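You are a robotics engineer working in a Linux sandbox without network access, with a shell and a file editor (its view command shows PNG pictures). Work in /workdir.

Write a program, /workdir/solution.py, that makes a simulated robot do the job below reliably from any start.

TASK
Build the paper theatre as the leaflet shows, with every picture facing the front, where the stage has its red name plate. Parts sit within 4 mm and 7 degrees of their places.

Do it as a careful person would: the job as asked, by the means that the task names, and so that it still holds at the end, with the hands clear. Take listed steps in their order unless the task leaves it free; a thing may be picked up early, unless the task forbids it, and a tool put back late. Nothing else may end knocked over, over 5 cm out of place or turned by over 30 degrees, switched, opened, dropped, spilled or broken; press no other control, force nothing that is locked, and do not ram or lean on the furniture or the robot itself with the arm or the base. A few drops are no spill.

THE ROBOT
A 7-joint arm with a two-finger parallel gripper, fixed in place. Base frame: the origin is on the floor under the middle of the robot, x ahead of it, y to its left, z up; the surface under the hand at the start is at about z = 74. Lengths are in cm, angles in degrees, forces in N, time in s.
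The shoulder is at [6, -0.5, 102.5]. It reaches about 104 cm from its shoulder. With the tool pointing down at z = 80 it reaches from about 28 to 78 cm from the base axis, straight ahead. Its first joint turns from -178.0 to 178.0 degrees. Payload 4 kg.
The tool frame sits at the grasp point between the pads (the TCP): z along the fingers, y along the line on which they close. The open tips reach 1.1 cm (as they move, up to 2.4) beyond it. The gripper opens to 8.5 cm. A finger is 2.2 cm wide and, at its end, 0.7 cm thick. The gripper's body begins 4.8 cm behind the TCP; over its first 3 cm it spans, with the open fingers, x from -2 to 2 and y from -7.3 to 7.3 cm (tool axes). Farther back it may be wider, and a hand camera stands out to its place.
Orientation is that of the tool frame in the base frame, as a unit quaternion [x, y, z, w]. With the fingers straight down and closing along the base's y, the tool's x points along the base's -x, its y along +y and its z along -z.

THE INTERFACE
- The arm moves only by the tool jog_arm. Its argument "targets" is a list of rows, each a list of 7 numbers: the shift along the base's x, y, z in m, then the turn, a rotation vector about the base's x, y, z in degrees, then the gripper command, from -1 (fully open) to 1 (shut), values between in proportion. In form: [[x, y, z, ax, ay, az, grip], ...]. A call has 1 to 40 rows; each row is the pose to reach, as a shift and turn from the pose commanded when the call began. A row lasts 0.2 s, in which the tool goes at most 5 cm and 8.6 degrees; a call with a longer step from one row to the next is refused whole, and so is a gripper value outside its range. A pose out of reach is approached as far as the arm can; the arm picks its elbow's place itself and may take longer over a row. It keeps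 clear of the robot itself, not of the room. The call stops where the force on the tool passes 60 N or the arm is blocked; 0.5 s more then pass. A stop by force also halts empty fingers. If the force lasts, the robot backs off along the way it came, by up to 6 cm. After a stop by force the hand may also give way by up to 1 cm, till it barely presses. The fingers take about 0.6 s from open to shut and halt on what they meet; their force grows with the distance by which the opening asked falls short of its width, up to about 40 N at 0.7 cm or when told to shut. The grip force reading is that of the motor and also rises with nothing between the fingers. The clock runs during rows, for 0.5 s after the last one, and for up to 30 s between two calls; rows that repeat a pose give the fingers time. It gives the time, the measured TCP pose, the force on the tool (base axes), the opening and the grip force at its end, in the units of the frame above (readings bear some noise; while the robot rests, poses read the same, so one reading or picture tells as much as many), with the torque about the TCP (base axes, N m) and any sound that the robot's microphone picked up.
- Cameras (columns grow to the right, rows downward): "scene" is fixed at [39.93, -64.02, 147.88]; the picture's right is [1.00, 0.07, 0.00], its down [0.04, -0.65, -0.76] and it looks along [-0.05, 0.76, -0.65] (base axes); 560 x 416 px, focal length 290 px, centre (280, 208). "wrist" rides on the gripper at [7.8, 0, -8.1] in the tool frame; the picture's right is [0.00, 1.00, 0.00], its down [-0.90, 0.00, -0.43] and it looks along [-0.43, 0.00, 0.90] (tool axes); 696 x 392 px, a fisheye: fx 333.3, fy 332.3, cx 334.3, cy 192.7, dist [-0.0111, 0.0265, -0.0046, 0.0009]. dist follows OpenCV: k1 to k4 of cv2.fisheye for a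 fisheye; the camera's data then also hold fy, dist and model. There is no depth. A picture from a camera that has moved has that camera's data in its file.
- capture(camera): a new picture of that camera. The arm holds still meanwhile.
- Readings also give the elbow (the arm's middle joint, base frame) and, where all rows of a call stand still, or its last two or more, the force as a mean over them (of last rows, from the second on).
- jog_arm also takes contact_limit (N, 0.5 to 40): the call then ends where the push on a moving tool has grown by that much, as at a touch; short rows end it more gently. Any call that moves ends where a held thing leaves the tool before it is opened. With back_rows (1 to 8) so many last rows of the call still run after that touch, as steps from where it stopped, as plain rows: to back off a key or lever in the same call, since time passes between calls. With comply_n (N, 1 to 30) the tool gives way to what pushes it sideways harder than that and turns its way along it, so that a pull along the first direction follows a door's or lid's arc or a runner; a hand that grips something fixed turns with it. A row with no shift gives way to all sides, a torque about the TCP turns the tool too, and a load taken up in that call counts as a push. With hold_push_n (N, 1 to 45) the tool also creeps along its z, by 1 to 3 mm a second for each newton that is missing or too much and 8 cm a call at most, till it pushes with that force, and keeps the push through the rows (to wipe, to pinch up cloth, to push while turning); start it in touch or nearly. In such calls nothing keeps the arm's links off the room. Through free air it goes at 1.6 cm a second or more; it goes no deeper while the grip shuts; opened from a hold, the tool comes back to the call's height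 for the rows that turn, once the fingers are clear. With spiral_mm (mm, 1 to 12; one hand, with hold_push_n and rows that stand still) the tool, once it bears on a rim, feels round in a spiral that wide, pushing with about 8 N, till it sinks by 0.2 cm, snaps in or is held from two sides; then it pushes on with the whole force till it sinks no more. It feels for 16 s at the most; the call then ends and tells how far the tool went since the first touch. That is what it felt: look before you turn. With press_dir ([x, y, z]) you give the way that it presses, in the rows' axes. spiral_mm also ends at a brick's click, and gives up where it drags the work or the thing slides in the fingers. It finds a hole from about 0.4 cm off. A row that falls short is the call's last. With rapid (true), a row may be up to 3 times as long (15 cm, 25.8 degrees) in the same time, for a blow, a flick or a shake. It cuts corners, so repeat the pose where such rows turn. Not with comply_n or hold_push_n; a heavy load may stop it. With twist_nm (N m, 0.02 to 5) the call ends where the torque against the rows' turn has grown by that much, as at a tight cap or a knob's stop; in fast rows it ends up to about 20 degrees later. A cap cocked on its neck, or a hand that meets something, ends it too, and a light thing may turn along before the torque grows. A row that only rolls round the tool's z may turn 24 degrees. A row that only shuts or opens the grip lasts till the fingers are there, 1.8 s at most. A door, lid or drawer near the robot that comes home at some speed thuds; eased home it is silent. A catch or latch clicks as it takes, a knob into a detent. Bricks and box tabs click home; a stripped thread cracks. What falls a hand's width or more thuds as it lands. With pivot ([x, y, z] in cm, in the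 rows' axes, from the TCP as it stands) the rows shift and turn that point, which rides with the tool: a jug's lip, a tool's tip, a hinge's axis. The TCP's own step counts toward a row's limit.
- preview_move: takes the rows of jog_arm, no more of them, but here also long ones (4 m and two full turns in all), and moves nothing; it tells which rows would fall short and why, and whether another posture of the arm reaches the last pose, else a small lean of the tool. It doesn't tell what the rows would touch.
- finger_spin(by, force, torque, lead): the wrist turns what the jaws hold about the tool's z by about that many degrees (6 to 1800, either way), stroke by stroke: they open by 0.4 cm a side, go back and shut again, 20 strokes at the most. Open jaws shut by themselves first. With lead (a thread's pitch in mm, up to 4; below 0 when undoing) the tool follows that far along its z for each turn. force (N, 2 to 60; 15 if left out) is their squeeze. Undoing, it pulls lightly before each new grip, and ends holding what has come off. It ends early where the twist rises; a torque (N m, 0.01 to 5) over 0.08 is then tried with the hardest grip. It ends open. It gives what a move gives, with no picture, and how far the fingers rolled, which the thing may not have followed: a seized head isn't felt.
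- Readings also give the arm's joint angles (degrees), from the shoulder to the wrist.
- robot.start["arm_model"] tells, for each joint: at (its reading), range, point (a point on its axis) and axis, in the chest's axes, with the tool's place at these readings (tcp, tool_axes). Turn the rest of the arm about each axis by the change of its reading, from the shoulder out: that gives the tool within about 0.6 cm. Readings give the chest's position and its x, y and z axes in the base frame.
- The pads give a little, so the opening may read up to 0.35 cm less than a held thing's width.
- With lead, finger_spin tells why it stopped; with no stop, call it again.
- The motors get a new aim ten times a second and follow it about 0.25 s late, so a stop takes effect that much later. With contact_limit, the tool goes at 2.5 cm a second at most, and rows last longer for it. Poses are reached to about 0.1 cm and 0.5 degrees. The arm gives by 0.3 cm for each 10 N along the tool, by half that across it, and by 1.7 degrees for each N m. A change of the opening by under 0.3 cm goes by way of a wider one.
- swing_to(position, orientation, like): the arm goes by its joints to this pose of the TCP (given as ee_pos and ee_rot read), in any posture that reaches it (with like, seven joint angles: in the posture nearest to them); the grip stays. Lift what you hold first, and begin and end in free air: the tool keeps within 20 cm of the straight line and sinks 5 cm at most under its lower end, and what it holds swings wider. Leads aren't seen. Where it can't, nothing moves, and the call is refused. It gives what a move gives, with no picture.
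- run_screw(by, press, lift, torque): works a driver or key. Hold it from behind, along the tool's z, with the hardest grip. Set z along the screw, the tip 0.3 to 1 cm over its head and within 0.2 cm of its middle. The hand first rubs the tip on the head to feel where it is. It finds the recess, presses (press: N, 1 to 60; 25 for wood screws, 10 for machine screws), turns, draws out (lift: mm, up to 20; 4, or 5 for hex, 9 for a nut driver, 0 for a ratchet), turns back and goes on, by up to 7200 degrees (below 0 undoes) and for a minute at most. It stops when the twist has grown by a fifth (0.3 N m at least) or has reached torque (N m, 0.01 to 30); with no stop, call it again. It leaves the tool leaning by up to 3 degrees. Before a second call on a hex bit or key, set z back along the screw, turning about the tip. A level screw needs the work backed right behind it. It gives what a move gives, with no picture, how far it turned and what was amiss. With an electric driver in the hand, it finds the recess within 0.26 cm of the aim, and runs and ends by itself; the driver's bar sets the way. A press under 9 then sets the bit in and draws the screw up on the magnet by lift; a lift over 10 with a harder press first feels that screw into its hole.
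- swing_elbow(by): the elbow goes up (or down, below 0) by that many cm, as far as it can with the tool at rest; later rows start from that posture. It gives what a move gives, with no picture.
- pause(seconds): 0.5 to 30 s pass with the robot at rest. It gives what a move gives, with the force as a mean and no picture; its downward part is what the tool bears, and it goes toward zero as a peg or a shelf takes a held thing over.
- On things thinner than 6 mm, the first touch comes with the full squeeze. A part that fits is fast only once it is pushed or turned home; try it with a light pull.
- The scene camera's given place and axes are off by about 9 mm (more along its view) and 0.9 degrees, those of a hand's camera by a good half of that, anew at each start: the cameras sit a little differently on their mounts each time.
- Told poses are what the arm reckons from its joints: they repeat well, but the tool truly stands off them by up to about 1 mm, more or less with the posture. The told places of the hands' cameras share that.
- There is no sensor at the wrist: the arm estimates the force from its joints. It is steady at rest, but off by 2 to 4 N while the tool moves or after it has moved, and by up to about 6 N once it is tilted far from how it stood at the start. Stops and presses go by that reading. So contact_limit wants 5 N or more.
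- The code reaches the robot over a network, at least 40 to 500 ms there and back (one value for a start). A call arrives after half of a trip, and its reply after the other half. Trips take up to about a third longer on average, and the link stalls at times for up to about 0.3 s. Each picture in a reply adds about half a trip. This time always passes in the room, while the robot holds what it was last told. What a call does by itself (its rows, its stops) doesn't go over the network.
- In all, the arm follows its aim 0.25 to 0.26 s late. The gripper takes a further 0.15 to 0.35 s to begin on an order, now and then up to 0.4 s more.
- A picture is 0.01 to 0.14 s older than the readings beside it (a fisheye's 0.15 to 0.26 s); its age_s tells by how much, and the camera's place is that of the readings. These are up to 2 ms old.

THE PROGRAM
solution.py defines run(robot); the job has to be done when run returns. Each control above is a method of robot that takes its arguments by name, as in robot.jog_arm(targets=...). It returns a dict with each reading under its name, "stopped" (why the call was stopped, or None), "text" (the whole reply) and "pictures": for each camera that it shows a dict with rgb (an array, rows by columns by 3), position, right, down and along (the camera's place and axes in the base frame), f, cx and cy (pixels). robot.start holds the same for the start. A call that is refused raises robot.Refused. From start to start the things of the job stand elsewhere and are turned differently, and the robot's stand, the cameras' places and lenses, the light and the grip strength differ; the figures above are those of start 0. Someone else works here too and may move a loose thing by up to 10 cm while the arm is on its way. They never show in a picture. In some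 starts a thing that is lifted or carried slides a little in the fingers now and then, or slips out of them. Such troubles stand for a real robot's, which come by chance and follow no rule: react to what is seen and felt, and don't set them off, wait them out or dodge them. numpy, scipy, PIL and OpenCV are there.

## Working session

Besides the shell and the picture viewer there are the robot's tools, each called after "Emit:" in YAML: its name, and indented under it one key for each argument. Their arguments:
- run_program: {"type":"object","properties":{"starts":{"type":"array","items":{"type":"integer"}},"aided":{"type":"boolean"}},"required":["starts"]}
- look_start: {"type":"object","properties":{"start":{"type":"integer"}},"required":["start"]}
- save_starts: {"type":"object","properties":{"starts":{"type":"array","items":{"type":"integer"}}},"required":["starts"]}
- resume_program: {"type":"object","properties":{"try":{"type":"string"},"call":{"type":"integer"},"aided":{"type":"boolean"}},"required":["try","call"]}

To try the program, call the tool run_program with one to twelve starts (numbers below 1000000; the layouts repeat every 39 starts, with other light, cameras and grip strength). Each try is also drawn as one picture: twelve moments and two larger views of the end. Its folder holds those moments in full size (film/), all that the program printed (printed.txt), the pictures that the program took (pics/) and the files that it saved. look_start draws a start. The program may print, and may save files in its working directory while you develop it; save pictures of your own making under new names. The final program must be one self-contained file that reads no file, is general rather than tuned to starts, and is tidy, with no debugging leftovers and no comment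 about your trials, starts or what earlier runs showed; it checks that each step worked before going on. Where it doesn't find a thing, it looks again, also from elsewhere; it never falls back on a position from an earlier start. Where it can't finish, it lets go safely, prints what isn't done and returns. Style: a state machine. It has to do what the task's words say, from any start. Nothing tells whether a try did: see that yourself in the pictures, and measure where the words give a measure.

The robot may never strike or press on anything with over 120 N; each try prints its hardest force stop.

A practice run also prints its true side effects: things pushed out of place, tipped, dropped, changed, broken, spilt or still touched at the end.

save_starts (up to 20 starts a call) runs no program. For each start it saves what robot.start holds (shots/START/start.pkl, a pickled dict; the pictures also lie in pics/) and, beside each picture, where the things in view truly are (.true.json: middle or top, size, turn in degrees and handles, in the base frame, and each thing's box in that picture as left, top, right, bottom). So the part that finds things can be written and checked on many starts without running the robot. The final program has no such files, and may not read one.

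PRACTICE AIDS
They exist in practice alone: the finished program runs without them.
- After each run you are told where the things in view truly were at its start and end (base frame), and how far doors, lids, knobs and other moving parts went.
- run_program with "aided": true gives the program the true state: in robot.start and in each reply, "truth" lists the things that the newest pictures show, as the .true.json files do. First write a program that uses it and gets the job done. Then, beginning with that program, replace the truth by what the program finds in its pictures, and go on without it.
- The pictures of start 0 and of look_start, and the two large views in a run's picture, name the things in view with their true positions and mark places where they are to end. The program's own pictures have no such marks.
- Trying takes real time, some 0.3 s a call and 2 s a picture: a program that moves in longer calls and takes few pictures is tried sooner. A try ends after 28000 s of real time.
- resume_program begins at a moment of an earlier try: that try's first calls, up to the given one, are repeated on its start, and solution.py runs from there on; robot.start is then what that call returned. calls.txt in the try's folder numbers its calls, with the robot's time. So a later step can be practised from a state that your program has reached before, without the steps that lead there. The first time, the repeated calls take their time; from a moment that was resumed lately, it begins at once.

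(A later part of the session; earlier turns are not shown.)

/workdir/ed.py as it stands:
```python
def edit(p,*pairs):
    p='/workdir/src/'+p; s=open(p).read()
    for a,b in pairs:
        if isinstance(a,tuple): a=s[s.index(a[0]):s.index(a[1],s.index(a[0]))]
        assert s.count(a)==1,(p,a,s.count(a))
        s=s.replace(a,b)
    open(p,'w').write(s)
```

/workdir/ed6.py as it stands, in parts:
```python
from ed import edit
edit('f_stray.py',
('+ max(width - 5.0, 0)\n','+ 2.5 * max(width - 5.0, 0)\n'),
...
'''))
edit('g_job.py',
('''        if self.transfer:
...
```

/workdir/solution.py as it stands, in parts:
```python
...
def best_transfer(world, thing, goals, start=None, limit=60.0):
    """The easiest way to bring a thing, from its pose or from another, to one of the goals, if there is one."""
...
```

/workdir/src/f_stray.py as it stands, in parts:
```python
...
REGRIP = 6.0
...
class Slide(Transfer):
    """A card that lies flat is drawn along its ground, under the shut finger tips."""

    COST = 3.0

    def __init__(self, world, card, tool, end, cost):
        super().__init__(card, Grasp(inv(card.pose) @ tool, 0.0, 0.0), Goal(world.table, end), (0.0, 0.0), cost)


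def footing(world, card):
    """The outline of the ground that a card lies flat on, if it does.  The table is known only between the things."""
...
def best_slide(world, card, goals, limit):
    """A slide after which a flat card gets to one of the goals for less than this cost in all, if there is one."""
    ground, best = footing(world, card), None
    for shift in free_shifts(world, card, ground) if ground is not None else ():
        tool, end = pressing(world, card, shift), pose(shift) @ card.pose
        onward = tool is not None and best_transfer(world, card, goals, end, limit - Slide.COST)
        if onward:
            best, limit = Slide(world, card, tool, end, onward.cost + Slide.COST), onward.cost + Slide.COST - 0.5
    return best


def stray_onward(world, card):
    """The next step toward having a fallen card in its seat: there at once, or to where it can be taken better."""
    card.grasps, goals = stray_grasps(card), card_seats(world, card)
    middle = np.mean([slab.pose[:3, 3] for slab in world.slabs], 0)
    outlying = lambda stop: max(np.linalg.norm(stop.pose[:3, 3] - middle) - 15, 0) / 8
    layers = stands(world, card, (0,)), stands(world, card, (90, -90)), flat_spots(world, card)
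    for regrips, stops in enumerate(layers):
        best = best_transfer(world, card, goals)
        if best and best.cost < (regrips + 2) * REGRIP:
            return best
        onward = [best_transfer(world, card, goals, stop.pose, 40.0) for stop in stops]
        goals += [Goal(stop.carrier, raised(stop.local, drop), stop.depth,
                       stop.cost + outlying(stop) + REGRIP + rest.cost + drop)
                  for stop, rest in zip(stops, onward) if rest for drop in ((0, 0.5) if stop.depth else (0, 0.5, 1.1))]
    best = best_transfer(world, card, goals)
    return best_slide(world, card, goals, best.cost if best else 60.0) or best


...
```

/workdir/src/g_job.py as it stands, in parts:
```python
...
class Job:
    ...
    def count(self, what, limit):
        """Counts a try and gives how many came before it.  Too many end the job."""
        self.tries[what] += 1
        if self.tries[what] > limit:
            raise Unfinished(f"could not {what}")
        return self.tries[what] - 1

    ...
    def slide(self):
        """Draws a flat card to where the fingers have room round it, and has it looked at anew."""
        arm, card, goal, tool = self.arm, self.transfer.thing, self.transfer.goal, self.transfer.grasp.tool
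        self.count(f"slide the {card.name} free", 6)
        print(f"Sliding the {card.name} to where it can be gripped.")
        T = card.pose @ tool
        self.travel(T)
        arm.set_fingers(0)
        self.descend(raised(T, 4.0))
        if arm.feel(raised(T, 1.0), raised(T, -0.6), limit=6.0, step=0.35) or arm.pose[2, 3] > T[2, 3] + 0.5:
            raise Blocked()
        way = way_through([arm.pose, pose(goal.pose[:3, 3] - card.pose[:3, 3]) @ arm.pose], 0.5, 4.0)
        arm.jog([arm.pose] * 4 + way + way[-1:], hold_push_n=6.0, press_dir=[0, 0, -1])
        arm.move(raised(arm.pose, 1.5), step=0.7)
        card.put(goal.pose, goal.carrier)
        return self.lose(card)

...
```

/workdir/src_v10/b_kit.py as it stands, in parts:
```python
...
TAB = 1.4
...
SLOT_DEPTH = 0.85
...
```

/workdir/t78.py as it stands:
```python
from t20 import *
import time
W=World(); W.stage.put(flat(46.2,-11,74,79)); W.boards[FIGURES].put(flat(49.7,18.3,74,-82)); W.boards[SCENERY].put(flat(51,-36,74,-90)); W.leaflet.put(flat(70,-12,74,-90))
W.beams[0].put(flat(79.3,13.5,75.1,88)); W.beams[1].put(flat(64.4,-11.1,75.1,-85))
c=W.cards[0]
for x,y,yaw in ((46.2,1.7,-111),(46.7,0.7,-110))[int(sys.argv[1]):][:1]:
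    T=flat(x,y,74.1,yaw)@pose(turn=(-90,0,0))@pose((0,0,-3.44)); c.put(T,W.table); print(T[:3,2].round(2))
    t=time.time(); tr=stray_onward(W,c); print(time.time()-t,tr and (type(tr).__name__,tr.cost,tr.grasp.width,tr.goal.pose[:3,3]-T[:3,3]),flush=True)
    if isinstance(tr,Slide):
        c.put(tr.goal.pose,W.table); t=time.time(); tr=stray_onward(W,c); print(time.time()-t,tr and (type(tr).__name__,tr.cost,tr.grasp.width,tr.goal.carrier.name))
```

```bash
cd /workdir && cat src/f_plan.py
```

```text
# ------------------------------------------------------------------ planning


def skin(blocks, step):
    """Points on the faces of these blocks."""
    points = []
    for ranges in blocks:
        low, high = np.array(ranges).T
        ticks = [np.linspace(a, b, int((b - a) / step) + 2) for a, b in ranges]
        grid = np.stack(np.meshgrid(*ticks), -1).reshape(-1, 3)
        points.append(grid[((grid == low) | (grid == high)).any(1)])
    return np.concatenate(points)


BODY = skin([PALM, *WRIST_BLOCKS], 1.4)
TIGHTEST = -0.14


@cache
def hand_cloud(opening, slack=0.0):
    """Points on the hand, and the room that each needs.  Those inside the pads, and where the pads
    pass as they take up the slack, keep a thin card from going unnoticed between the others."""
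    blocks = finger_blocks(opening)
    pads = [block for block in blocks if block[2][1] > 0]
    cores = [((x[0] + 0.35, x[1] - 0.35), (y[0] + 0.35 - slack / 2, y[1] - 0.349), (z[0] + 0.35, z[1] - 0.35))
             for x, y, z in pads[:2]]
    inner, links = skin(cores, 0.6), skin([block for block in blocks if block not in pads], 1.2)
    parts = skin(pads, 0.6), inner, inner * (1, -1, 1), links, BODY
    return np.concatenate(parts), np.repeat([0.12, 0.42, 0.42, 0.6, 0.6], [len(part) for part in parts])


class Obstacles:
    """The table and the things on it, but for one; also these cards to come, in their seats."""

    def __init__(self, world, but, to_come=()):
        placed = world.solids(but=[but]) + [(card.solids[0], world.stage.pose @ card.seat) for card in to_come]
        self.solids = [(solid, inv(T)) for solid, T in placed]
        corners = np.array([at(T, solid.corners) for solid, T in placed])
        self.low, self.high = corners.min(1) - 1.2, corners.max(1) + 1.2

    def gaps(self, points):
        """How far each of these points is from the nearest obstacle, up to 1.2 cm."""
        gaps, flat_points = np.minimum(points[..., 2] - TABLE_Z, 1.2), points.reshape(-1, 3)
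        for i in np.flatnonzero(((flat_points.min(0) < self.high) & (flat_points.max(0) > self.low)).all(1)):
            solid, back = self.solids[i]
            gaps = np.minimum(gaps, solid.distance(at(back, points)))
        return gaps

    def clearance(self, T, width, slack=0.0):
        """The room, up to 0.6 cm, that the hand has to spare at this pose and on its way up from it."""
        cloud, room = hand_cloud(round(width + slack, 1), round(slack, 1))
        points = at(T, cloud)
        least = min((points[:, 2] - TABLE_Z - room).min(), 0.6)
        for i in np.flatnonzero(((points.min(0) < self.high) & (points.max(0) > self.low)).all(1)):
            solid, back = self.solids[i]
            near = np.flatnonzero(points[:, 2] < self.high[i, 2])
            near = near[((points[near, :2] > self.low[i, :2]) & (points[near, :2] < self.high[i, :2])).all(1)]
            if len(near) and least > TIGHTEST:
                swept = points[near] + np.array([[(0, 0, 0)], [(0, 0, 3)]])
                least = min(least, (solid.distance(at(back, swept)) - room[near]).min())
        return least


SLACKS = ((2.0, 0.0), (1.2, 0.3), (0.7, 1.0), (0.5, 2.0))
RELEASE_SLACKS = ((1.2, 0.0), (0.7, 0.5))
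CARD_LEANS = (0, -1.5, 1.5)


class Grasp:
    """A way to hold a thing: the tool's pose in the thing's frame, and the width between the pads.
    A skewed grasp comes in at a lean, and the pads turn the thing to themselves as they shut."""

    def __init__(self, tool, width, cost, skew=0, on_rim=False):
        self.tool, self.width, self.cost, self.on_rim = tool, width, cost, on_rim
        self.entry = pose(turn=(skew, 0, 0)) @ tool
        self.slacks = SLACKS[:1] if abs(skew) > 5 else SLACKS[:3] if on_rim else SLACKS
        self.arc = []


class Scoop(Grasp):
    """A grasp on the free edge of a card that lies or leans.  The fingers come in at a slant to its faces.
    On their arc they tip the card about its far edge, till it is flat between the pads."""

    def __init__(self, card, tool, cost, slant, bite):
        super().__init__(tool, CARD_THICKNESS, cost)
        tips, far = tip_reach(CARD_THICKNESS), ((card.outline[:, 0] - tool[:3, 3]) @ tool[:3, 2]).max()
        self.entry, *self.arc = (tool @ pose((0, 0, far), (slant - left, 0, 0))
                                 @ pose((0, 0, tips - bite / 2 - far), (left, 0, 0))
                                 @ pose((0, 0, bite / 2 * heading(left)[0] - tips)) for left in (slant, slant / 2, 0))
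        spread = bite * abs(heading(slant)[1])
        self.slacks = ((spread + 1.0, 0.0), (spread + 0.6, 1.0))


PAD = np.array([(x, 0, -z) for x in np.linspace(-0.99, 0.99, 10) for z in np.arange(0.1, 3.6, 0.2)])


def pinch(solid, frame, width, tip, pitch, side):
    """The tool in the x-z plane of `frame`, with the finger tips at `tip` there.
    Also the pads' area on the solid, and how far the solid reaches in between them."""
    tips = frame @ pose((tip[0], 0, tip[1]), (0, pitch, 0)) @ pose(turn=(0, 0, side)) @ DOWN
    covered = PAD[solid.distance(at(inv(solid.place) @ tips, PAD)) < 0]
    return tips @ pose((0, 0, -tip_reach(width))), 0.044 * len(covered), 0.1 - covered[:, 2].min(initial=0)


def face_grasps(card, turns=(0,), depths=(3.2, 2.5, 1.8, 4.0, 5.0), slants=()):
    """Grasps on a card's faces, round the edge that is uppermost when it is turned so in its plane; the best first."""
    solid, grasps = card.solids[0], []
    for turn in turns:
        frame = pose(turn=(0, turn, 0))
        corners, centre = at(inv(frame), solid.corners), at(inv(frame), card.spots.mean(0))
        low, high = corners.min(0), corners.max(0)
        heights = np.arange(high[2], low[2], -0.05)
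        span = max((high[0] - low[0]) / 2 - 1.4, 0.5)
        for x in (low[0] + high[0]) / 2 + np.linspace(-span, span, 2 * int(np.ceil(span)) + 1):
            top = heights[(solid.distance(at(frame, [(x, 0, z) for z in heights])) < 0).argmax()]
            for pitch, depth, side in product((0, -15, 15, -30, 30, -45, 45), depths, (0, 180)):
                tip = np.array((x, top)) - depth * heading(90 - pitch)
                tool, area, bite = pinch(solid, frame, CARD_THICKNESS, tip, pitch, side)
                if area > 2.2 and solid.distance(at(tool, BODY)).min() > 1.0:
                    cost = max(4.6 - area, 0) + 0.3 * abs(x - centre[0]) + abs(pitch) / 15 + 0.4 * abs(depth - 3.2)
                    grasps += [Grasp(tool, CARD_THICKNESS, cost + abs(lean), lean) for lean in CARD_LEANS]
                    grasps += [Scoop(card, tool, cost + 1.5 + abs(slant) / 8, slant, bite)
                               for slant in slants if bite < 2.8]
    return sorted(grasps, key=lambda grasp: grasp.cost)


def beam_grasps(beam):
    """Grasps from each of a beam's four long sides, the best first."""
    solid, grasps = beam.solids[0], []
    for roll in (0, 90, 180, 270):
        narrow = roll % 180 == 0
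        width, height = BEAM_SIZE[1:] if narrow else BEAM_SIZE[:0:-1]
        frame = pose(turn=(roll, 0, 0))
        for x, pitch, gap, side in product((-6.4, -5.4, -4.0, -2.6, -1.6, 0, 1.5, 4.0, 5.4, 6.4),
                                           (0, -15, 15, -30, 30, -45, 45),
                                           (0.2, 0.6, 1.2) if narrow else (0.2, 0.85), (0, 180)):
            tip = (x, gap - height / 2 + 1.1 * abs(np.sin(np.radians(pitch))))
            tool, area, _ = pinch(solid, frame, width, tip, pitch, side)
            cost = max(3.2 - area, 0) + 0.2 * abs(x + 1.0) + abs(pitch) / 15
            if area > 0.6:
                grasps += [Grasp(tool, width, cost + abs(skew) / 5, skew)
                           for skew in ((0, -12, 12, -24, 24) if narrow and gap > 1 else (0,))]
    return sorted(grasps, key=lambda grasp: grasp.cost)


STEEPNESS = 0.6


def downward(T):
    return T[2, 2] < -STEEPNESS


def berth(T, width, slacks, obstacles):
    """The cost of having the tool at this pose, and the opening that suits it."""
    effort = max(strain(T), strain(raised(T, 2.0))) if downward(T) else np.inf
    best = (np.inf, 0)
    for slack, cost in slacks if np.isfinite(effort) else ():
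        if cost < best[0]:
            room = obstacles.clearance(T, width, slack)
            if room > TIGHTEST and effort > 0:
                room = min(room, *(obstacles.clearance(P, width + slack) for P in plumb_line(T, T[2, 3] + 12)))
            if room > TIGHTEST:
                best = min(best, (cost + 12 * max(0.5 - room, 0) ** 2, width + slack))
    if np.isfinite(best[0]) and T[2, 2] > -0.98 and not rolls_freely([T, *plumb_line(T, TABLE_Z + 30)]):
        effort = np.inf
    return effort + best[0], best[1]


def scoop_way(T, grasp):
    """The tool's poses on a scoop's arc, for a card at T.  They end with the card clear of the ground."""
    return [raised(T @ P, lift) for P, lift in zip(grasp.arc, (0.4, 1.2))]


def pick_berth(thing, T, grasp, obstacles):
    """The cost of taking a thing from this pose with this grasp, and the opening that suits it."""
    cost, opening = berth(T @ grasp.entry, grasp.width, grasp.slacks, obstacles)
    if grasp.arc and np.isfinite(cost):
        end = scoop_way(T, grasp)[-1]
        outline = at(end @ inv(grasp.tool), thing.outline[::2, 0])
        free = np.where(outline[:, 2] > TABLE_Z + 3.5, obstacles.gaps(outline) > 0.15, outline[:, 2] > TABLE_Z)
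        cost += berth(end, grasp.width, [(0.0, 0.0)], obstacles)[0] if free.all() else np.inf
    return cost, opening


def backed_off(thing, T, width):
    """The tool drawn back along its fingers till their tips are clear of the thing."""
    between = skin([((-1.1, 1.1), (-width / 2, width / 2), (-2.0, 2.4))], 0.4)
    while thing.solids[0].distance(at(inv(thing.pose) @ T, between)).min() < 0.9:
        T = T @ pose((0, 0, -0.25))
    return T


STRAIGHT_UP = np.array([(0, 0, 2.0)])


def way_out(world, thing, tool, opening):
    """The first shifts of a held thing: a lift, and a level move where it would catch on something above it."""
    obstacles, points = Obstacles(world, thing), at(thing.pose, thing.outline[::3, 0])
    at_first = obstacles.gaps(points)

    def catching(shifts):
        corners = np.array([(0, 0, 0), *shifts, shifts[-1] + (0, 0, 14)])
        lengths = np.cumsum(np.linalg.norm(np.diff(corners, axis=0, prepend=0), axis=1))
        gone = np.arange(0.2, lengths[-1], 0.3)
        way = np.stack([np.interp(gone, lengths, axis) for axis in corners.T], 1)
        return (np.minimum(at_first + 0.1 * gone[:, None] - 0.1, 0.35) - obstacles.gaps(points + way[:, None])).max()

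    best, least = STRAIGHT_UP, catching(STRAIGHT_UP) - 0.25
    heights = (2.0, 0.5) if at_first.min() > -0.3 else (2.0,)
    for length, height, angle in product((1.5, 3, 4.5, 6.5, 8.5, 11), heights, range(0, 360, 30)):
        shifts = np.array([(0, 0, height), (*length * heading(angle), height), (*length * heading(angle), 2.1)])
        if least > 0.01 * length and (cost := max(catching(shifts), 0) + 0.01 * length) < least:
            poses = [pose(P) @ tool for P in np.linspace(shifts[0], shifts[1], int(length) + 2)[1:]]
            if all(obstacles.clearance(P, opening) > TIGHTEST for P in poses) and np.isfinite(strain(poses[-1])):
                best, least = shifts, cost
    return best


class Goal:
    """A pose for a thing in the frame of a carrier, how far it sinks into a slot there, and what it costs."""

    def __init__(self, carrier, local, depth=0.0, cost=0.0, final=False):
        self.carrier, self.local, self.depth, self.cost, self.final = carrier, local, depth, cost, final
        self.berths = {}

    @property
    def pose(self):
        return self.carrier.pose @ self.local

    def berth(self, grasp, obstacles):
        if grasp not in self.berths:
            self.berths[grasp] = berth(self.pose @ grasp.tool, grasp.width, RELEASE_SLACKS, obstacles)
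        return self.berths[grasp]


class Transfer:
    """One pick and place."""

    def __init__(self, thing, grasp, goal, openings, cost):
        self.thing, self.grasp, self.goal, self.cost = thing, grasp, goal, cost
        self.pick_opening, self.release_opening = openings


def best_transfer(world, thing, goals, start=None, limit=60.0):
    """The easiest way to bring a thing, from its pose or from another, to one of the goals, if there is one."""
    if not goals:
        return None
    obstacles, best = Obstacles(world, thing), None
    start, goals = thing.pose if start is None else start, sorted(goals, key=lambda goal: goal.cost)
    pointing = np.array([(grasp.entry[:3, 2], grasp.tool[:3, 2]) for grasp in thing.grasps])
    suited = pointing[:, 1] @ np.array([goal.pose[2, :3] for goal in goals]).T < -STEEPNESS
    for i in np.flatnonzero((pointing[:, 0] @ start[2, :3] < -STEEPNESS) & suited.any(1)):
        grasp, ends = thing.grasps[i], [goals[k] for k in np.flatnonzero(suited[i])]
        if grasp.cost + ends[0].cost >= limit:
            continue
        pick, pick_opening = pick_berth(thing, start, grasp, obstacles)
        for goal in ends:
            if grasp.cost + pick + goal.cost < limit:
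                place, release_opening = goal.berth(grasp, obstacles)
                if grasp.cost + pick + goal.cost + place < limit:
                    limit = grasp.cost + pick + goal.cost + place
                    best = Transfer(thing, grasp, goal, (pick_opening, release_opening), limit)
    return best


def card_seats(world, card):
    return [Goal(world.stage, card.seat @ pose(turn=(lean, 0, 0)), card.seat_depth, abs(lean), final=True)
            for lean in CARD_LEANS]


def beam_seat(side):
    return flat(side * BEAM_X, BEAM_Y, BEAM_Z, 90)


def posture(T):
    return "upright" if T[2, 2] > 0.8 else "on end" if abs(T[2, 0]) > 0.8 else "fallen"


def onward_cost(beam, T, obstacles):
    """How hard it would be to take a beam from this pose in a way that brings it nearer to its seat."""
    best, fallen = 30.0, posture(T) == "fallen"
    for grasp in beam.grasps:
        detour = 0 if (abs(grasp.tool[0, 2]) > 0.6 if fallen else downward(grasp.tool)) else 8.0
        if grasp.cost + detour < best and (fallen or not detour):
            best = min(best, grasp.cost + detour + berth(T @ grasp.entry, grasp.width, grasp.slacks, obstacles)[0])
    return best


UPRIGHT = [np.eye(4)]
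ON_END = [pose(turn=(0, 90, 0)), pose(turn=(0, -90, 0))]


def free_spots(world, beam, turns):
    """Goals for a beam, turned in one of these ways, on the boards where they have the most room."""
    to_come = [card for card in world.cards[:-1] if card.carrier is not world.stage]
    obstacles, spots = Obstacles(world, beam, to_come), []
    solids = [(solid, back) for solid, back in obstacles.solids if solid.high[2] != BOARD_SIZE[2]]
    axis = np.array([(x, 0, 0) for x in np.linspace(-7, 7, 15)])
    for board, turn, yaw in product(world.boards.values(), turns, (0, 90, 180, 270)):
        R = pose(turn=(0, 0, yaw)) @ turn
        half = np.abs(R[:3, :3]) @ BEAM_SIZE / 2
        spans = np.array(BOARD_SIZE[:2]) / 2 - half[:2] - 1.2
        places = np.array(list(product(*(np.linspace(-span, span, int(span / 0.4) + 1) for span in spans),
                                       [BOARD_SIZE[2] + half[2]])))
        points = at(board.pose, places[:, None] + at(R, axis))
        room = np.min([solid.distance(at(back, points)).min(1) for solid, back in solids], axis=0)
        for _ in range(3):
            best = room.argmax()
            if room[best] > 2.0:
                spot = Goal(board, pose(places[best]) @ R)
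                spot.cost = onward_cost(beam, spot.pose, obstacles) + 4.0 / min(room[best], 6.0)
                spots.append(spot)
            room[np.linalg.norm(places - places[best], axis=1) < 6] = 0
    return [spot for spot in spots if spot.cost < 15]


def beam_aside(world, beam, may_stand):
    """The next step toward having a beam upright on a free spot.  A fallen one gets there by way of its end."""
    if posture(beam.pose) != "fallen":
        return best_transfer(world, beam, free_spots(world, beam, UPRIGHT))
    rolled = pose(turn=(90 * round(np.degrees(np.arctan2(*beam.pose[2, 1:3])) / 90), 0, 0))
    return (may_stand and best_transfer(world, beam, free_spots(world, beam, ON_END))
            or best_transfer(world, beam, free_spots(world, beam, [rolled])))


def beam_onward(world, beam, seats):
    """The next step toward having a beam in one of these seats."""
    direct = None
    if posture(beam.pose) == "upright":
        direct = best_transfer(world, beam, [Goal(world.stage, seat, NOTCH_DEPTH, final=True) for seat in seats])
    if direct and (direct.cost < 4.5 or beam.carrier is not None):
        return direct
    return beam_aside(world, beam, True) or direct


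def hemmed_in(world, beam, card):
    """Whether a beam lies on the stage, or would be much harder to take once this card stands there."""
    if (np.abs((inv(world.stage.pose) @ beam.pose)[:2, 3]) < np.array(STAGE_SIZE[:2]) / 2).all():
        return True
    now, later = (onward_cost(beam, beam.pose, Obstacles(world, beam, to_come)) for to_come in ([], [card]))
    return later > max(now + 1.5, 4.5)
```

```bash
cd /workdir && export OMP_NUM_THREADS=1 OPENBLAS_NUM_THREADS=1 && cat ed.py && grep -n "^class Card" -A22 src/*.py | head -50; grep -n "class Cut\|class .*(Thing)" src/*.py; sed -n 1,30p src/a_core.py
```

```text
def edit(p,*pairs):
    p='/workdir/src/'+p; s=open(p).read()
    for a,b in pairs:
        if isinstance(a,tuple): a=s[s.index(a[0]):s.index(a[1],s.index(a[0]))]
        assert s.count(a)==1,(p,a,s.count(a))
        s=s.replace(a,b)
    open(p,'w').write(s)
"""Builds the paper theatre: eleven cards in the stage's slots, two roof beams on them, and the crest on the beams.

The wrist camera is calibrated on the stage.  Each thing is then found by fitting the edges of its model to the
pictures, is looked at again before it is touched, and is checked by touch and by sight once it is in place.
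A part that slips, or that someone has moved, is searched for and taken up again.

The state machine is the class Job, at the end.  Its main way is

    survey > calibrate_camera > find_parts > choose
    choose > approach > grip > lift > carry > align > insert > release > verify > choose
    choose > inspect > finish

and mishaps lead through note_miss, note_slip, retreat, search, slide, put_back or give_up.
"""

from collections import Counter
from functools import cache
from itertools import product

import cv2
import numpy as np
from scipy.ndimage import gaussian_filter1d, maximum_filter1d, uniform_filter1d
from scipy.spatial import cKDTree
from scipy.spatial.transform import Rotation

# ------------------------------------------------------------------ poses
# A pose is a 4 x 4 matrix.  Lengths are in cm, angles in degrees.


def pose(shift=(0, 0, 0), turn=(0, 0, 0)):
```

```bash
cd /workdir && sed -n 133,355p src/b_kit.py | grep -n "def \|class \|\.grasps\|\.seat\b" ; sed -n '/^def make_card/,/^def /p' src/b_kit.py | head -50; sed -n '/^class World/,$p' src/b_kit.py | head -70
```

```text
27:def mirrored(half):
31:def tab_side(half_width):
35:def tabbed(body, half_width):
40:def flipped(outline):
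44:def top_with_beam_seats(half_width):
91:def slab(size):
95:class Slot:
98:    def __init__(self, x, y, top, length, depth):
104:def make_card(name, outline, board, rack, holder, seat, tabs):
120:    card.seat = pose((*seat, STAGE_SIZE[2] - TAB if tabs else BEAM_Z + BEAM_SIZE[2] / 2 - SLOT_DEPTH - CREST_TAB))
125:def make_beam(name):
141:def make_leaflet(margin=1.2):
149:class World:
152:    def __init__(self):
172:    def slots(self):
177:    def solids(self, but=()):
181:    def riders(self, thing):
184:    def hiders(self, thing):
192:    def edges(self, thing):
206:def tip_reach(opening):
216:def finger_blocks(opening):
def make_card(name, outline, board, rack, holder, seat, tabs):
    solid = Prism(outline, CARD_THICKNESS)
    edges = solid.edges(0.45, faces_only=True)
    card = Thing(name, [solid], edges[edges[:, 0, 2] > TAB + 0.05])
    card.outline = solid.edges(0.3, faces_only=True)
    card.faces = [pose((0, side * CARD_THICKNESS / 2, 0), (-90 * side, 0, 0)) for side in (-1, 1)]
    card.symmetric = np.allclose(sorted(solid.outline[:, 0]), sorted(-solid.outline[:, 0]))
    grid = np.array(list(product(np.arange(-10, 10, 0.25), [0], np.arange(0, 13, 0.25))))
    card.spots = grid[solid.inplane(grid) < -0.2]
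    card.board = board
    card.rack = pose((*rack, BOARD_SIZE[2]))
    card.holder = box((rack[0] - holder / 2, rack[0] + holder / 2), (rack[1] - 0.81, rack[1] + 0.81),
                      (BOARD_SIZE[2], BOARD_SIZE[2] + HOLDER_HEIGHT))
    card.rack_slots = [Slot(rack[0] + x, rack[1], BOARD_SIZE[2] + HOLDER_HEIGHT, length, HOLDER_HEIGHT)
                       for x, length in tabs or [(0, holder)]]
    card.seat_slots = [Slot(seat[0] + x, seat[1], STAGE_SIZE[2], length, TAB) for x, length in tabs]
    card.seat = pose((*seat, STAGE_SIZE[2] - TAB if tabs else BEAM_Z + BEAM_SIZE[2] / 2 - SLOT_DEPTH - CREST_TAB))
    card.seat_depth = TAB if tabs else SLOT_DEPTH
    return card


def make_beam(name):
class World:
    """What the robot believes about the things of the job."""

    def __init__(self):
        self.cards = [make_card(*row) for row in CARD_TABLE]
        self.card = {card.name: card for card in self.cards}
        self.crest = self.card["crest"]
        self.stage = Thing("stage", [slab(STAGE_SIZE)], slab(STAGE_SIZE).edges(0.4))
        self.boards = {}
        for name in (FIGURES, SCENERY):
            own = [card for card in self.cards if card.board == name]
            solids = [slab(BOARD_SIZE)] + [card.holder for card in own]
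            board = self.boards[name] = Thing(name, solids, np.concatenate([s.edges(0.6) for s in solids]))
            for card in own:
                card.board = card.carrier = board
                card.local = card.rack
        self.beams = [make_beam("first beam"), make_beam("second beam")]
        self.leaflet = make_leaflet()
        self.table = Thing("table", [], None)
        self.table.put(np.eye(4))
        self.slabs, self.parts = [self.stage, *self.boards.values()], self.cards + self.beams
        self.things = [*self.slabs, *self.parts, self.leaflet]

    def slots(self):
        """Every slot, with its carrier and the card that it is meant for."""
        return [(slot, carrier, card) for card in self.cards
                for carrier, slots in ((self.stage, card.seat_slots), (card.board, card.rack_slots)) for slot in slots]

    def solids(self, but=()):
        return [pair for thing in self.things if thing.pose is not None and thing not in but
                for pair in thing.placed_solids()]

    def riders(self, thing):
        return [other for other in self.things if other.carrier is thing]

    def hiders(self, thing):
        """A function that gives all solids as they would stand with this thing at a pose."""
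        riders = self.riders(thing)
        others = self.solids(but=[thing, *riders])
        own = [(solid, solid.place) for solid in thing.solids]
        own += [(solid, rider.local @ solid.place) for rider in riders for solid in rider.solids]
        return lambda T: others + [(solid, T @ place) for solid, place in own]

    def edges(self, thing):
        """The edges that show where the stage or a board is, in its own frame.  The stage's cards may lean."""
        rows = np.concatenate([thing.edges] + [shifted(rider.local, rider.edges) for rider in self.riders(thing)])
        if thing is not self.stage:
            return rows
        grooves = [slot.groove for card in self.cards if card.carrier is not thing for slot in card.seat_slots]
        return np.concatenate([rows[rows[:, 0, 2] < STAGE_SIZE[2] + 2.0], *grooves])


# ------------------------------------------------------------------ the hand

FULL_OPENING = 8.53


def tip_reach(opening):
    """How far the finger tips stand beyond the TCP."""
    return np.sqrt(5.715 ** 2 - (opening / 2 - 0.52) ** 2) - 3.28


PALM = ((-2.0, 2.0), (-4.0, 4.0), (-9.0, -4.8))
WRIST_BLOCKS = [((-4.2, 4.2), (-4.2, 4.2), (-24.0, -8.0)), ((3.0, 10.0), (-2.0, 2.0), (-12.0, -7.0)),
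                ((3.0, 8.8), (-4.8, 4.8), (-18.0, -13.0)), ((-6.2, -3.0), (-2.0, 2.0), (-13.0, -8.0))]


def finger_blocks(opening):
    """Both fingers with their links, as blocks in the tool frame: ranges of x, y and z."""
    half, tip = opening / 2, tip_reach(opening)
```

```bash
cd /workdir && export OMP_NUM_THREADS=1 OPENBLAS_NUM_THREADS=1 && python3 - <<'E'
from ed import edit
edit('b_kit.py',("    card.seat_depth = TAB if tabs else SLOT_DEPTH\n","    card.seat_depth = TAB if tabs else SLOT_DEPTH\n    card.slides = 0\n"))
edit('f_stray.py',
("    COST = 3.0\n\n",""),
('''    ground, best = footing(world, card), None
''','''    ground, effort, best = footing(world, card), 3.0 + 4.0 * card.slides, None
'''),
("end, limit - Slide.COST)","end, limit - effort)"),
("onward.cost + Slide.COST), onward.cost + Slide.COST - 0.5","onward.cost + effort), onward.cost + effort - 0.5"),
('''        if best and best.cost < (regrips + 2) * REGRIP:
            return best
''','''        if best and best.cost < (regrips + 2) * REGRIP:
            break
'''),
('''    best = best_transfer(world, card, goals)
    return best_slide(world, card, goals, best.cost if best else 60.0) or best
''','''    else:
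        best = best_transfer(world, card, goals)
    if best and best.cost < 2 * REGRIP:
        return best
    return best_slide(world, card, goals, best.cost - 2.0 if best else 60.0) or best
'''))
edit('g_job.py',('''        self.count(f"slide the {card.name} free", 6)
''','''        card.slides += 1
'''))
E
./build.sh && awk 'length>120' solution.py | head; python3 -m pyflakes solution.py 2>/dev/null | head; sed -i 's/((46.2,1.7,-111),(46.7,0.7,-110))/((46.2,1.7,-111),(46.7,0.7,-110),(52.7,1.6,-111))/' t78.py; (timeout 200 python3 t78.py 2 &  timeout 200 python3 t78.py 1; wait)
```

```text
[ 0.93 -0.36  0.  ]
12.04957628250122 ('Slide', np.float64(11.473316123593207), 0.0, array([2.415, 0.647, 0.   ]))
0.48294734954833984 ('Transfer', np.float64(8.473316123593207), np.float64(3.800000000000054), 'stage')
[ 0.94 -0.34  0.  ]
29.53566312789917 ('Slide', np.float64(10.006496273184533), 0.0, array([8.693, 2.329, 0.   ]))
0.4513580799102783 ('Transfer', np.float64(7.006496273184533), np.float64(3.800000000000054), 'stage')
```

Emit:
run_program:
  starts: [201,202,203,204]

```text
start 201: the program ran to its end; ended at 790 s after 494 calls; force stops 0; side effects: none; picture: runs/048_start201/film.png
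truly, at the start (base frame, cm): theatre stage middle [58.0, -1.1, 75.3], turned -95.0 degrees; fountain figure middle [47.5, 26.0, 78.2], turned -90.0 degrees; armchair figure middle [47.5, 32.4, 78.0], turned -90.0 degrees; flower urn figure middle [53.5, 26.0, 78.0], turned -90.0 degrees; dancer figure middle [53.5, 32.4, 78.7], turned -90.0 degrees; footlight strip middle [59.5, 29.2, 76.7], turned -90.0 degrees; garden backdrop middle [66.0, -26.0, 81.2], turned -90.0 degrees; tree wing middle [52.6, -20.9, 81.0], turned -90.0 degrees; tree wing middle [52.6, -31.1, 81.0], turned -90.0 degrees; column wing middle [45.8, -20.3, 81.0], turned -90.0 degrees; column wing middle [45.8, -31.7, 81.0], turned -90.0 degrees; stage arch middle [59.2, -26.0, 81.2], turned -90.0 degrees; roof beam middle [65.8, 50.3, 75.1], turned 59.0 degrees; roof beam middle [42.5, 5.1, 75.1], turned 29.0 degrees; roof crest middle [66.0, 25.0, 77.2], turned -90.0 degrees; figure board middle [56.0, 25.0, 74.9], turned -90.0 degrees
truly, at the end (base frame, cm): theatre stage middle [58.1, -1.1, 75.3], turned -95.0 degrees; fountain figure middle [62.3, -1.5, 78.7], turned -95.0 degrees; armchair figure middle [59.8, 1.3, 78.4], turned -95.0 degrees; flower urn figure middle [59.3, -3.8, 78.4], turned -95.0 degrees; dancer figure middle [56.5, -0.9, 79.2], turned -95.0 degrees; footlight strip middle [50.9, -0.4, 77.1], turned -95.0 degrees; garden backdrop middle [65.1, -1.8, 81.6], turned -95.0 degrees; tree wing middle [62.9, 5.2, 81.4], turned -95.0 degrees; tree wing middle [61.7, -8.2, 81.4], turned -95.0 degrees; column wing middle [60.2, 6.1, 81.4], turned -95.0 degrees; column wing middle [58.8, -8.4, 81.4], turned -95.0 degrees; stage arch middle [53.7, -0.7, 81.6], turned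 -95.0 degrees; roof beam middle [58.6, -9.4, 87.7], turned -95.0 degrees; roof beam middle [60.1, 6.9, 87.7], turned -95.0 degrees; roof crest middle [55.1, -0.8, 89.7], turned -95.0 degrees; scenery board middle [56.0, -26.0, 74.9], turned -90.0 degrees
The armchair has slipped out of the fingers.
The armchair has slipped out of the fingers.
The theatre is built.

start 202: the program ran to its end; ended at 661 s after 430 calls; force stops 0; side effects: none; picture: runs/048_start202/film.png
truly, at the start (base frame, cm): theatre stage middle [60.4, 18.8, 75.3], turned -88.0 degrees; fountain figure middle [46.1, 46.3, 78.2], turned -82.0 degrees; armchair figure middle [45.2, 52.6, 78.0], turned -82.0 degrees; flower urn figure middle [52.1, 47.2, 78.0], turned -82.0 degrees; dancer figure middle [51.2, 53.5, 78.7], turned -82.0 degrees; footlight strip middle [57.6, 51.2, 76.7], turned -82.0 degrees; garden backdrop middle [65.4, -6.1, 81.2], turned -91.0 degrees; tree wing middle [52.1, -0.7, 81.0], turned -91.0 degrees; tree wing middle [51.9, -10.9, 81.0], turned -91.0 degrees; column wing middle [45.3, 0.1, 81.0], turned -91.0 degrees; column wing middle [45.1, -11.3, 81.0], turned -91.0 degrees; stage arch middle [58.6, -5.9, 81.2], turned -91.0 degrees; roof beam middle [52.0, 40.6, 75.9], turned -82.0 degrees; roof beam middle [47.0, 35.6, 75.9], turned -69.0 degrees; roof crest middle [64.6, 48.0, 77.2], turned -82.0 degrees; scenery board middle [55.4, -5.9, 74.9], turned -91.0 degrees
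truly, at the end (base frame, cm): theatre stage middle [60.3, 18.7, 75.3], turned -89.0 degrees; fountain figure middle [64.5, 18.8, 78.7], turned -89.0 degrees; armchair figure middle [61.7, 21.3, 78.4], turned -89.0 degrees; flower urn figure middle [61.8, 16.3, 78.4], turned -88.0 degrees; dancer figure middle [58.7, 18.7, 79.2], turned -89.0 degrees; footlight strip middle [53.1, 18.6, 77.1], turned -89.0 degrees; garden backdrop middle [67.3, 18.9, 81.6], turned -89.0 degrees; tree wing middle [64.3, 25.6, 81.4], turned -89.0 degrees; tree wing middle [64.7, 12.2, 81.4], turned -89.0 degrees; column wing middle [61.5, 26.1, 81.4], turned -89.0 degrees; column wing middle [61.9, 11.4, 81.4], turned -88.0 degrees; stage arch middle [55.9, 18.6, 81.6], turned -89.0 degrees; roof beam middle [61.4, 26.9, 87.7], turned -89.0 degrees; roof beam middle [61.8, 10.5, 87.7], turned -88.0 degrees; roof crest middle [57.3, 18.7, 89.7], turned -88.0 degrees; scenery board middle [55.3, -5.9, 74.9], turned -91.0 degrees
The footlights is not where it was expected.
The theatre is built.

start 203: the program ran to its end; ended at 1216 s after 652 calls; force stops 0; side effects: none; picture: runs/048_start203/film.png
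truly, at the start (base frame, cm): theatre stage middle [67.5, 3.4, 75.3], turned -90.0 degrees; fountain figure middle [56.0, 34.3, 78.2], turned -93.0 degrees; armchair figure middle [56.4, 40.7, 78.0], turned -93.0 degrees; flower urn figure middle [62.0, 34.0, 78.0], turned -93.0 degrees; dancer figure middle [62.4, 40.4, 78.7], turned -93.0 degrees; footlight strip middle [68.2, 36.8, 76.7], turned -93.0 degrees; garden backdrop middle [76.1, -21.0, 81.2], turned -90.0 degrees; tree wing middle [62.6, -15.9, 81.0], turned -90.0 degrees; tree wing middle [62.6, -26.1, 81.0], turned -90.0 degrees; column wing middle [55.8, -15.3, 81.0], turned -90.0 degrees; column wing middle [55.8, -26.7, 81.0], turned -90.0 degrees; stage arch middle [69.2, -21.0, 81.2], turned -90.0 degrees; roof beam middle [55.1, 11.1, 75.1], turned 12.0 degrees; roof beam middle [80.1, 34.5, 75.1], turned 175.0 degrees; roof crest middle [74.4, 32.3, 77.2], turned -93.0 degrees; scenery board middle [66.0, -21.0, 74.9], turned -90.0 degrees
truly, at the end (base frame, cm): theatre stage middle [67.7, 3.8, 75.3], turned -91.0 degrees; fountain figure middle [71.8, 3.7, 78.7], turned -91.0 degrees; armchair figure middle [69.1, 6.4, 78.4], turned -91.0 degrees; flower urn figure middle [69.0, 1.2, 78.4], turned -90.0 degrees; dancer figure middle [66.1, 3.8, 79.2], turned -91.0 degrees; footlight strip middle [60.5, 3.8, 77.1], turned -91.0 degrees; garden backdrop middle [74.7, 3.6, 81.6], turned -91.0 degrees; tree wing middle [72.0, 10.5, 81.4], turned -91.0 degrees; tree wing middle [71.8, -3.0, 81.4], turned -91.0 degrees; column wing middle [69.1, 11.1, 81.4], turned -91.0 degrees; column wing middle [69.0, -3.6, 81.4], turned -91.0 degrees; stage arch middle [63.3, 3.8, 81.6], turned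 -91.0 degrees; roof beam middle [68.8, -4.5, 87.7], turned -91.0 degrees; roof beam middle [69.1, 11.9, 87.7], turned -91.0 degrees; roof crest middle [64.7, 3.8, 89.7], turned -91.0 degrees
The footlights has slipped out of the fingers.
The footlights has slipped out of the fingers.
Sliding the footlights to where it can be gripped.
The theatre is built.

start 204: the program ran to its end; ended at 556 s after 367 calls; force stops 0; side effects: none; picture: runs/048_start204/film.png
truly, at the start (base frame, cm): theatre stage middle [50.8, 16.6, 75.3], turned 5.0 degrees; fountain figure middle [42.0, 44.2, 78.2], turned -83.0 degrees; armchair figure middle [41.3, 50.6, 78.0], turned -83.0 degrees; flower urn figure middle [48.0, 45.0, 78.0], turned -83.0 degrees; dancer figure middle [47.3, 51.3, 78.7], turned -83.0 degrees; footlight strip middle [53.6, 48.8, 76.7], turned -83.0 degrees; garden backdrop middle [59.0, -8.1, 81.2], turned -85.0 degrees; tree wing middle [45.2, -4.1, 81.0], turned -85.0 degrees; tree wing middle [46.0, -14.2, 81.0], turned -85.0 degrees; column wing middle [38.3, -4.0, 81.0], turned -85.0 degrees; column wing middle [39.2, -15.4, 81.0], turned -85.0 degrees; stage arch middle [52.1, -8.6, 81.2], turned -85.0 degrees; roof beam middle [51.3, 36.7, 75.9], turned -64.0 degrees; roof beam middle [56.4, 52.4, 75.9], turned 12.0 degrees; roof crest middle [60.5, 45.4, 77.2], turned -83.0 degrees; figure board middle [50.6, 44.2, 74.9], turned -83.0 degrees
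truly, at the end (base frame, cm): theatre stage middle [50.8, 16.6, 75.3], turned 5.0 degrees; fountain figure middle [50.4, 20.7, 78.7], turned 5.0 degrees; armchair figure middle [48.0, 17.8, 78.4], turned 5.0 degrees; flower urn figure middle [53.2, 18.2, 78.4], turned 5.0 degrees; dancer figure middle [50.9, 15.0, 79.2], turned 5.0 degrees; footlight strip middle [51.4, 9.4, 77.1], turned 5.0 degrees; garden backdrop middle [50.1, 23.6, 81.6], turned 5.0 degrees; tree wing middle [43.7, 20.2, 81.4], turned 5.0 degrees; tree wing middle [57.1, 21.3, 81.4], turned 5.0 degrees; column wing middle [43.4, 17.3, 81.4], turned 5.0 degrees; column wing middle [58.0, 18.6, 81.4], turned 5.0 degrees; stage arch middle [51.1, 12.2, 81.6], turned 5.0 degrees; roof beam middle [42.4, 17.2, 87.7], turned 5.0 degrees; roof beam middle [58.8, 18.6, 87.7], turned 5.0 degrees; roof crest middle [51.1, 13.6, 89.7], turned 5.0 degrees
The theatre is built.
```

```bash
cd /workdir && cp solution.py final_v2.py && cp -r src src_v11 && python3 chk.py <<'E'
truly, at the end (base frame, cm): theatre stage middle [58.1, -1.1, 75.3], turned -95.0 degrees; fountain figure middle [62.3, -1.5, 78.7], turned -95.0 degrees; armchair figure middle [59.8, 1.3, 78.4], turned -95.0 degrees; flower urn figure middle [59.3, -3.8, 78.4], turned -95.0 degrees; dancer figure middle [56.5, -0.9, 79.2], turned -95.0 degrees; footlight strip middle [50.9, -0.4, 77.1], turned -95.0 degrees; garden backdrop middle [65.1, -1.8, 81.6], turned -95.0 degrees; tree wing middle [62.9, 5.2, 81.4], turned -95.0 degrees; tree wing middle [61.7, -8.2, 81.4], turned -95.0 degrees; column wing middle [60.2, 6.1, 81.4], turned -95.0 degrees; column wing middle [58.8, -8.4, 81.4], turned -95.0 degrees; stage arch middle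 [53.7, -0.7, 81.6], turned -95.0 degrees; roof beam middle [58.6, -9.4, 87.7], turned -95.0 degrees; roof beam middle [60.1, 6.9, 87.7], turned -95.0 degrees; roof crest middle [55.1, -0.8, 89.7], turned -95.0 degrees; scenery board middle [56.0, -26.0, 74.9], turned -90.0 degrees
truly, at the end (base frame, cm): theatre stage middle [60.3, 18.7, 75.3], turned -89.0 degrees; fountain figure middle [64.5, 18.8, 78.7], turned -89.0 degrees; armchair figure middle [61.7, 21.3, 78.4], turned -89.0 degrees; flower urn figure middle [61.8, 16.3, 78.4], turned -88.0 degrees; dancer figure middle [58.7, 18.7, 79.2], turned -89.0 degrees; footlight strip middle [53.1, 18.6, 77.1], turned -89.0 degrees; garden backdrop middle [67.3, 18.9, 81.6], turned -89.0 degrees; tree wing middle [64.3, 25.6, 81.4], turned -89.0 degrees; tree wing middle [64.7, 12.2, 81.4], turned -89.0 degrees; column wing middle [61.5, 26.1, 81.4], turned -89.0 degrees; column wing middle [61.9, 11.4, 81.4], turned -88.0 degrees; stage arch middle [55.9, 18.6, 81.6], turned -89.0 degrees; roof beam middle [61.4, 26.9, 87.7], turned -89.0 degrees; roof beam middle [61.8, 10.5, 87.7], turned -88.0 degrees; roof crest middle [57.3, 18.7, 89.7], turned -88.0 degrees; scenery board middle [55.3, -5.9, 74.9], turned -91.0 degrees
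truly, at the end (base frame, cm): theatre stage middle [67.7, 3.8, 75.3], turned -91.0 degrees; fountain figure middle [71.8, 3.7, 78.7], turned -91.0 degrees; armchair figure middle [69.1, 6.4, 78.4], turned -91.0 degrees; flower urn figure middle [69.0, 1.2, 78.4], turned -90.0 degrees; dancer figure middle [66.1, 3.8, 79.2], turned -91.0 degrees; footlight strip middle [60.5, 3.8, 77.1], turned -91.0 degrees; garden backdrop middle [74.7, 3.6, 81.6], turned -91.0 degrees; tree wing middle [72.0, 10.5, 81.4], turned -91.0 degrees; tree wing middle [71.8, -3.0, 81.4], turned -91.0 degrees; column wing middle [69.1, 11.1, 81.4], turned -91.0 degrees; column wing middle [69.0, -3.6, 81.4], turned -91.0 degrees; stage arch middle [63.3, 3.8, 81.6], turned -91.0 degrees; roof beam middle [68.8, -4.5, 87.7], turned -91.0 degrees; roof beam middle [69.1, 11.9, 87.7], turned -91.0 degrees; roof crest middle [64.7, 3.8, 89.7], turned -91.0 degrees
truly, at the end (base frame, cm): theatre stage middle [50.8, 16.6, 75.3], turned 5.0 degrees; fountain figure middle [50.4, 20.7, 78.7], turned 5.0 degrees; armchair figure middle [48.0, 17.8, 78.4], turned 5.0 degrees; flower urn figure middle [53.2, 18.2, 78.4], turned 5.0 degrees; dancer figure middle [50.9, 15.0, 79.2], turned 5.0 degrees; footlight strip middle [51.4, 9.4, 77.1], turned 5.0 degrees; garden backdrop middle [50.1, 23.6, 81.6], turned 5.0 degrees; tree wing middle [43.7, 20.2, 81.4], turned 5.0 degrees; tree wing middle [57.1, 21.3, 81.4], turned 5.0 degrees; column wing middle [43.4, 17.3, 81.4], turned 5.0 degrees; column wing middle [58.0, 18.6, 81.4], turned 5.0 degrees; stage arch middle [51.1, 12.2, 81.6], turned 5.0 degrees; roof beam middle [42.4, 17.2, 87.7], turned 5.0 degrees; roof beam middle [58.8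, 18.6, 87.7], turned 5.0 degrees; roof crest middle [51.1, 13.6, 89.7], turned 5.0 degrees
E
```

```text
truly, at th 14 parts; worst 0.18 cm (column wing); worst turn 0 OK
truly, at th 14 parts; worst 0.18 cm (flower urn figure); worst turn 1 OK
truly, at th 14 parts; worst 0.14 cm (column wing); worst turn 1 OK
truly, at th 14 parts; worst 0.12 cm (roof beam); worst turn 0 OK
```

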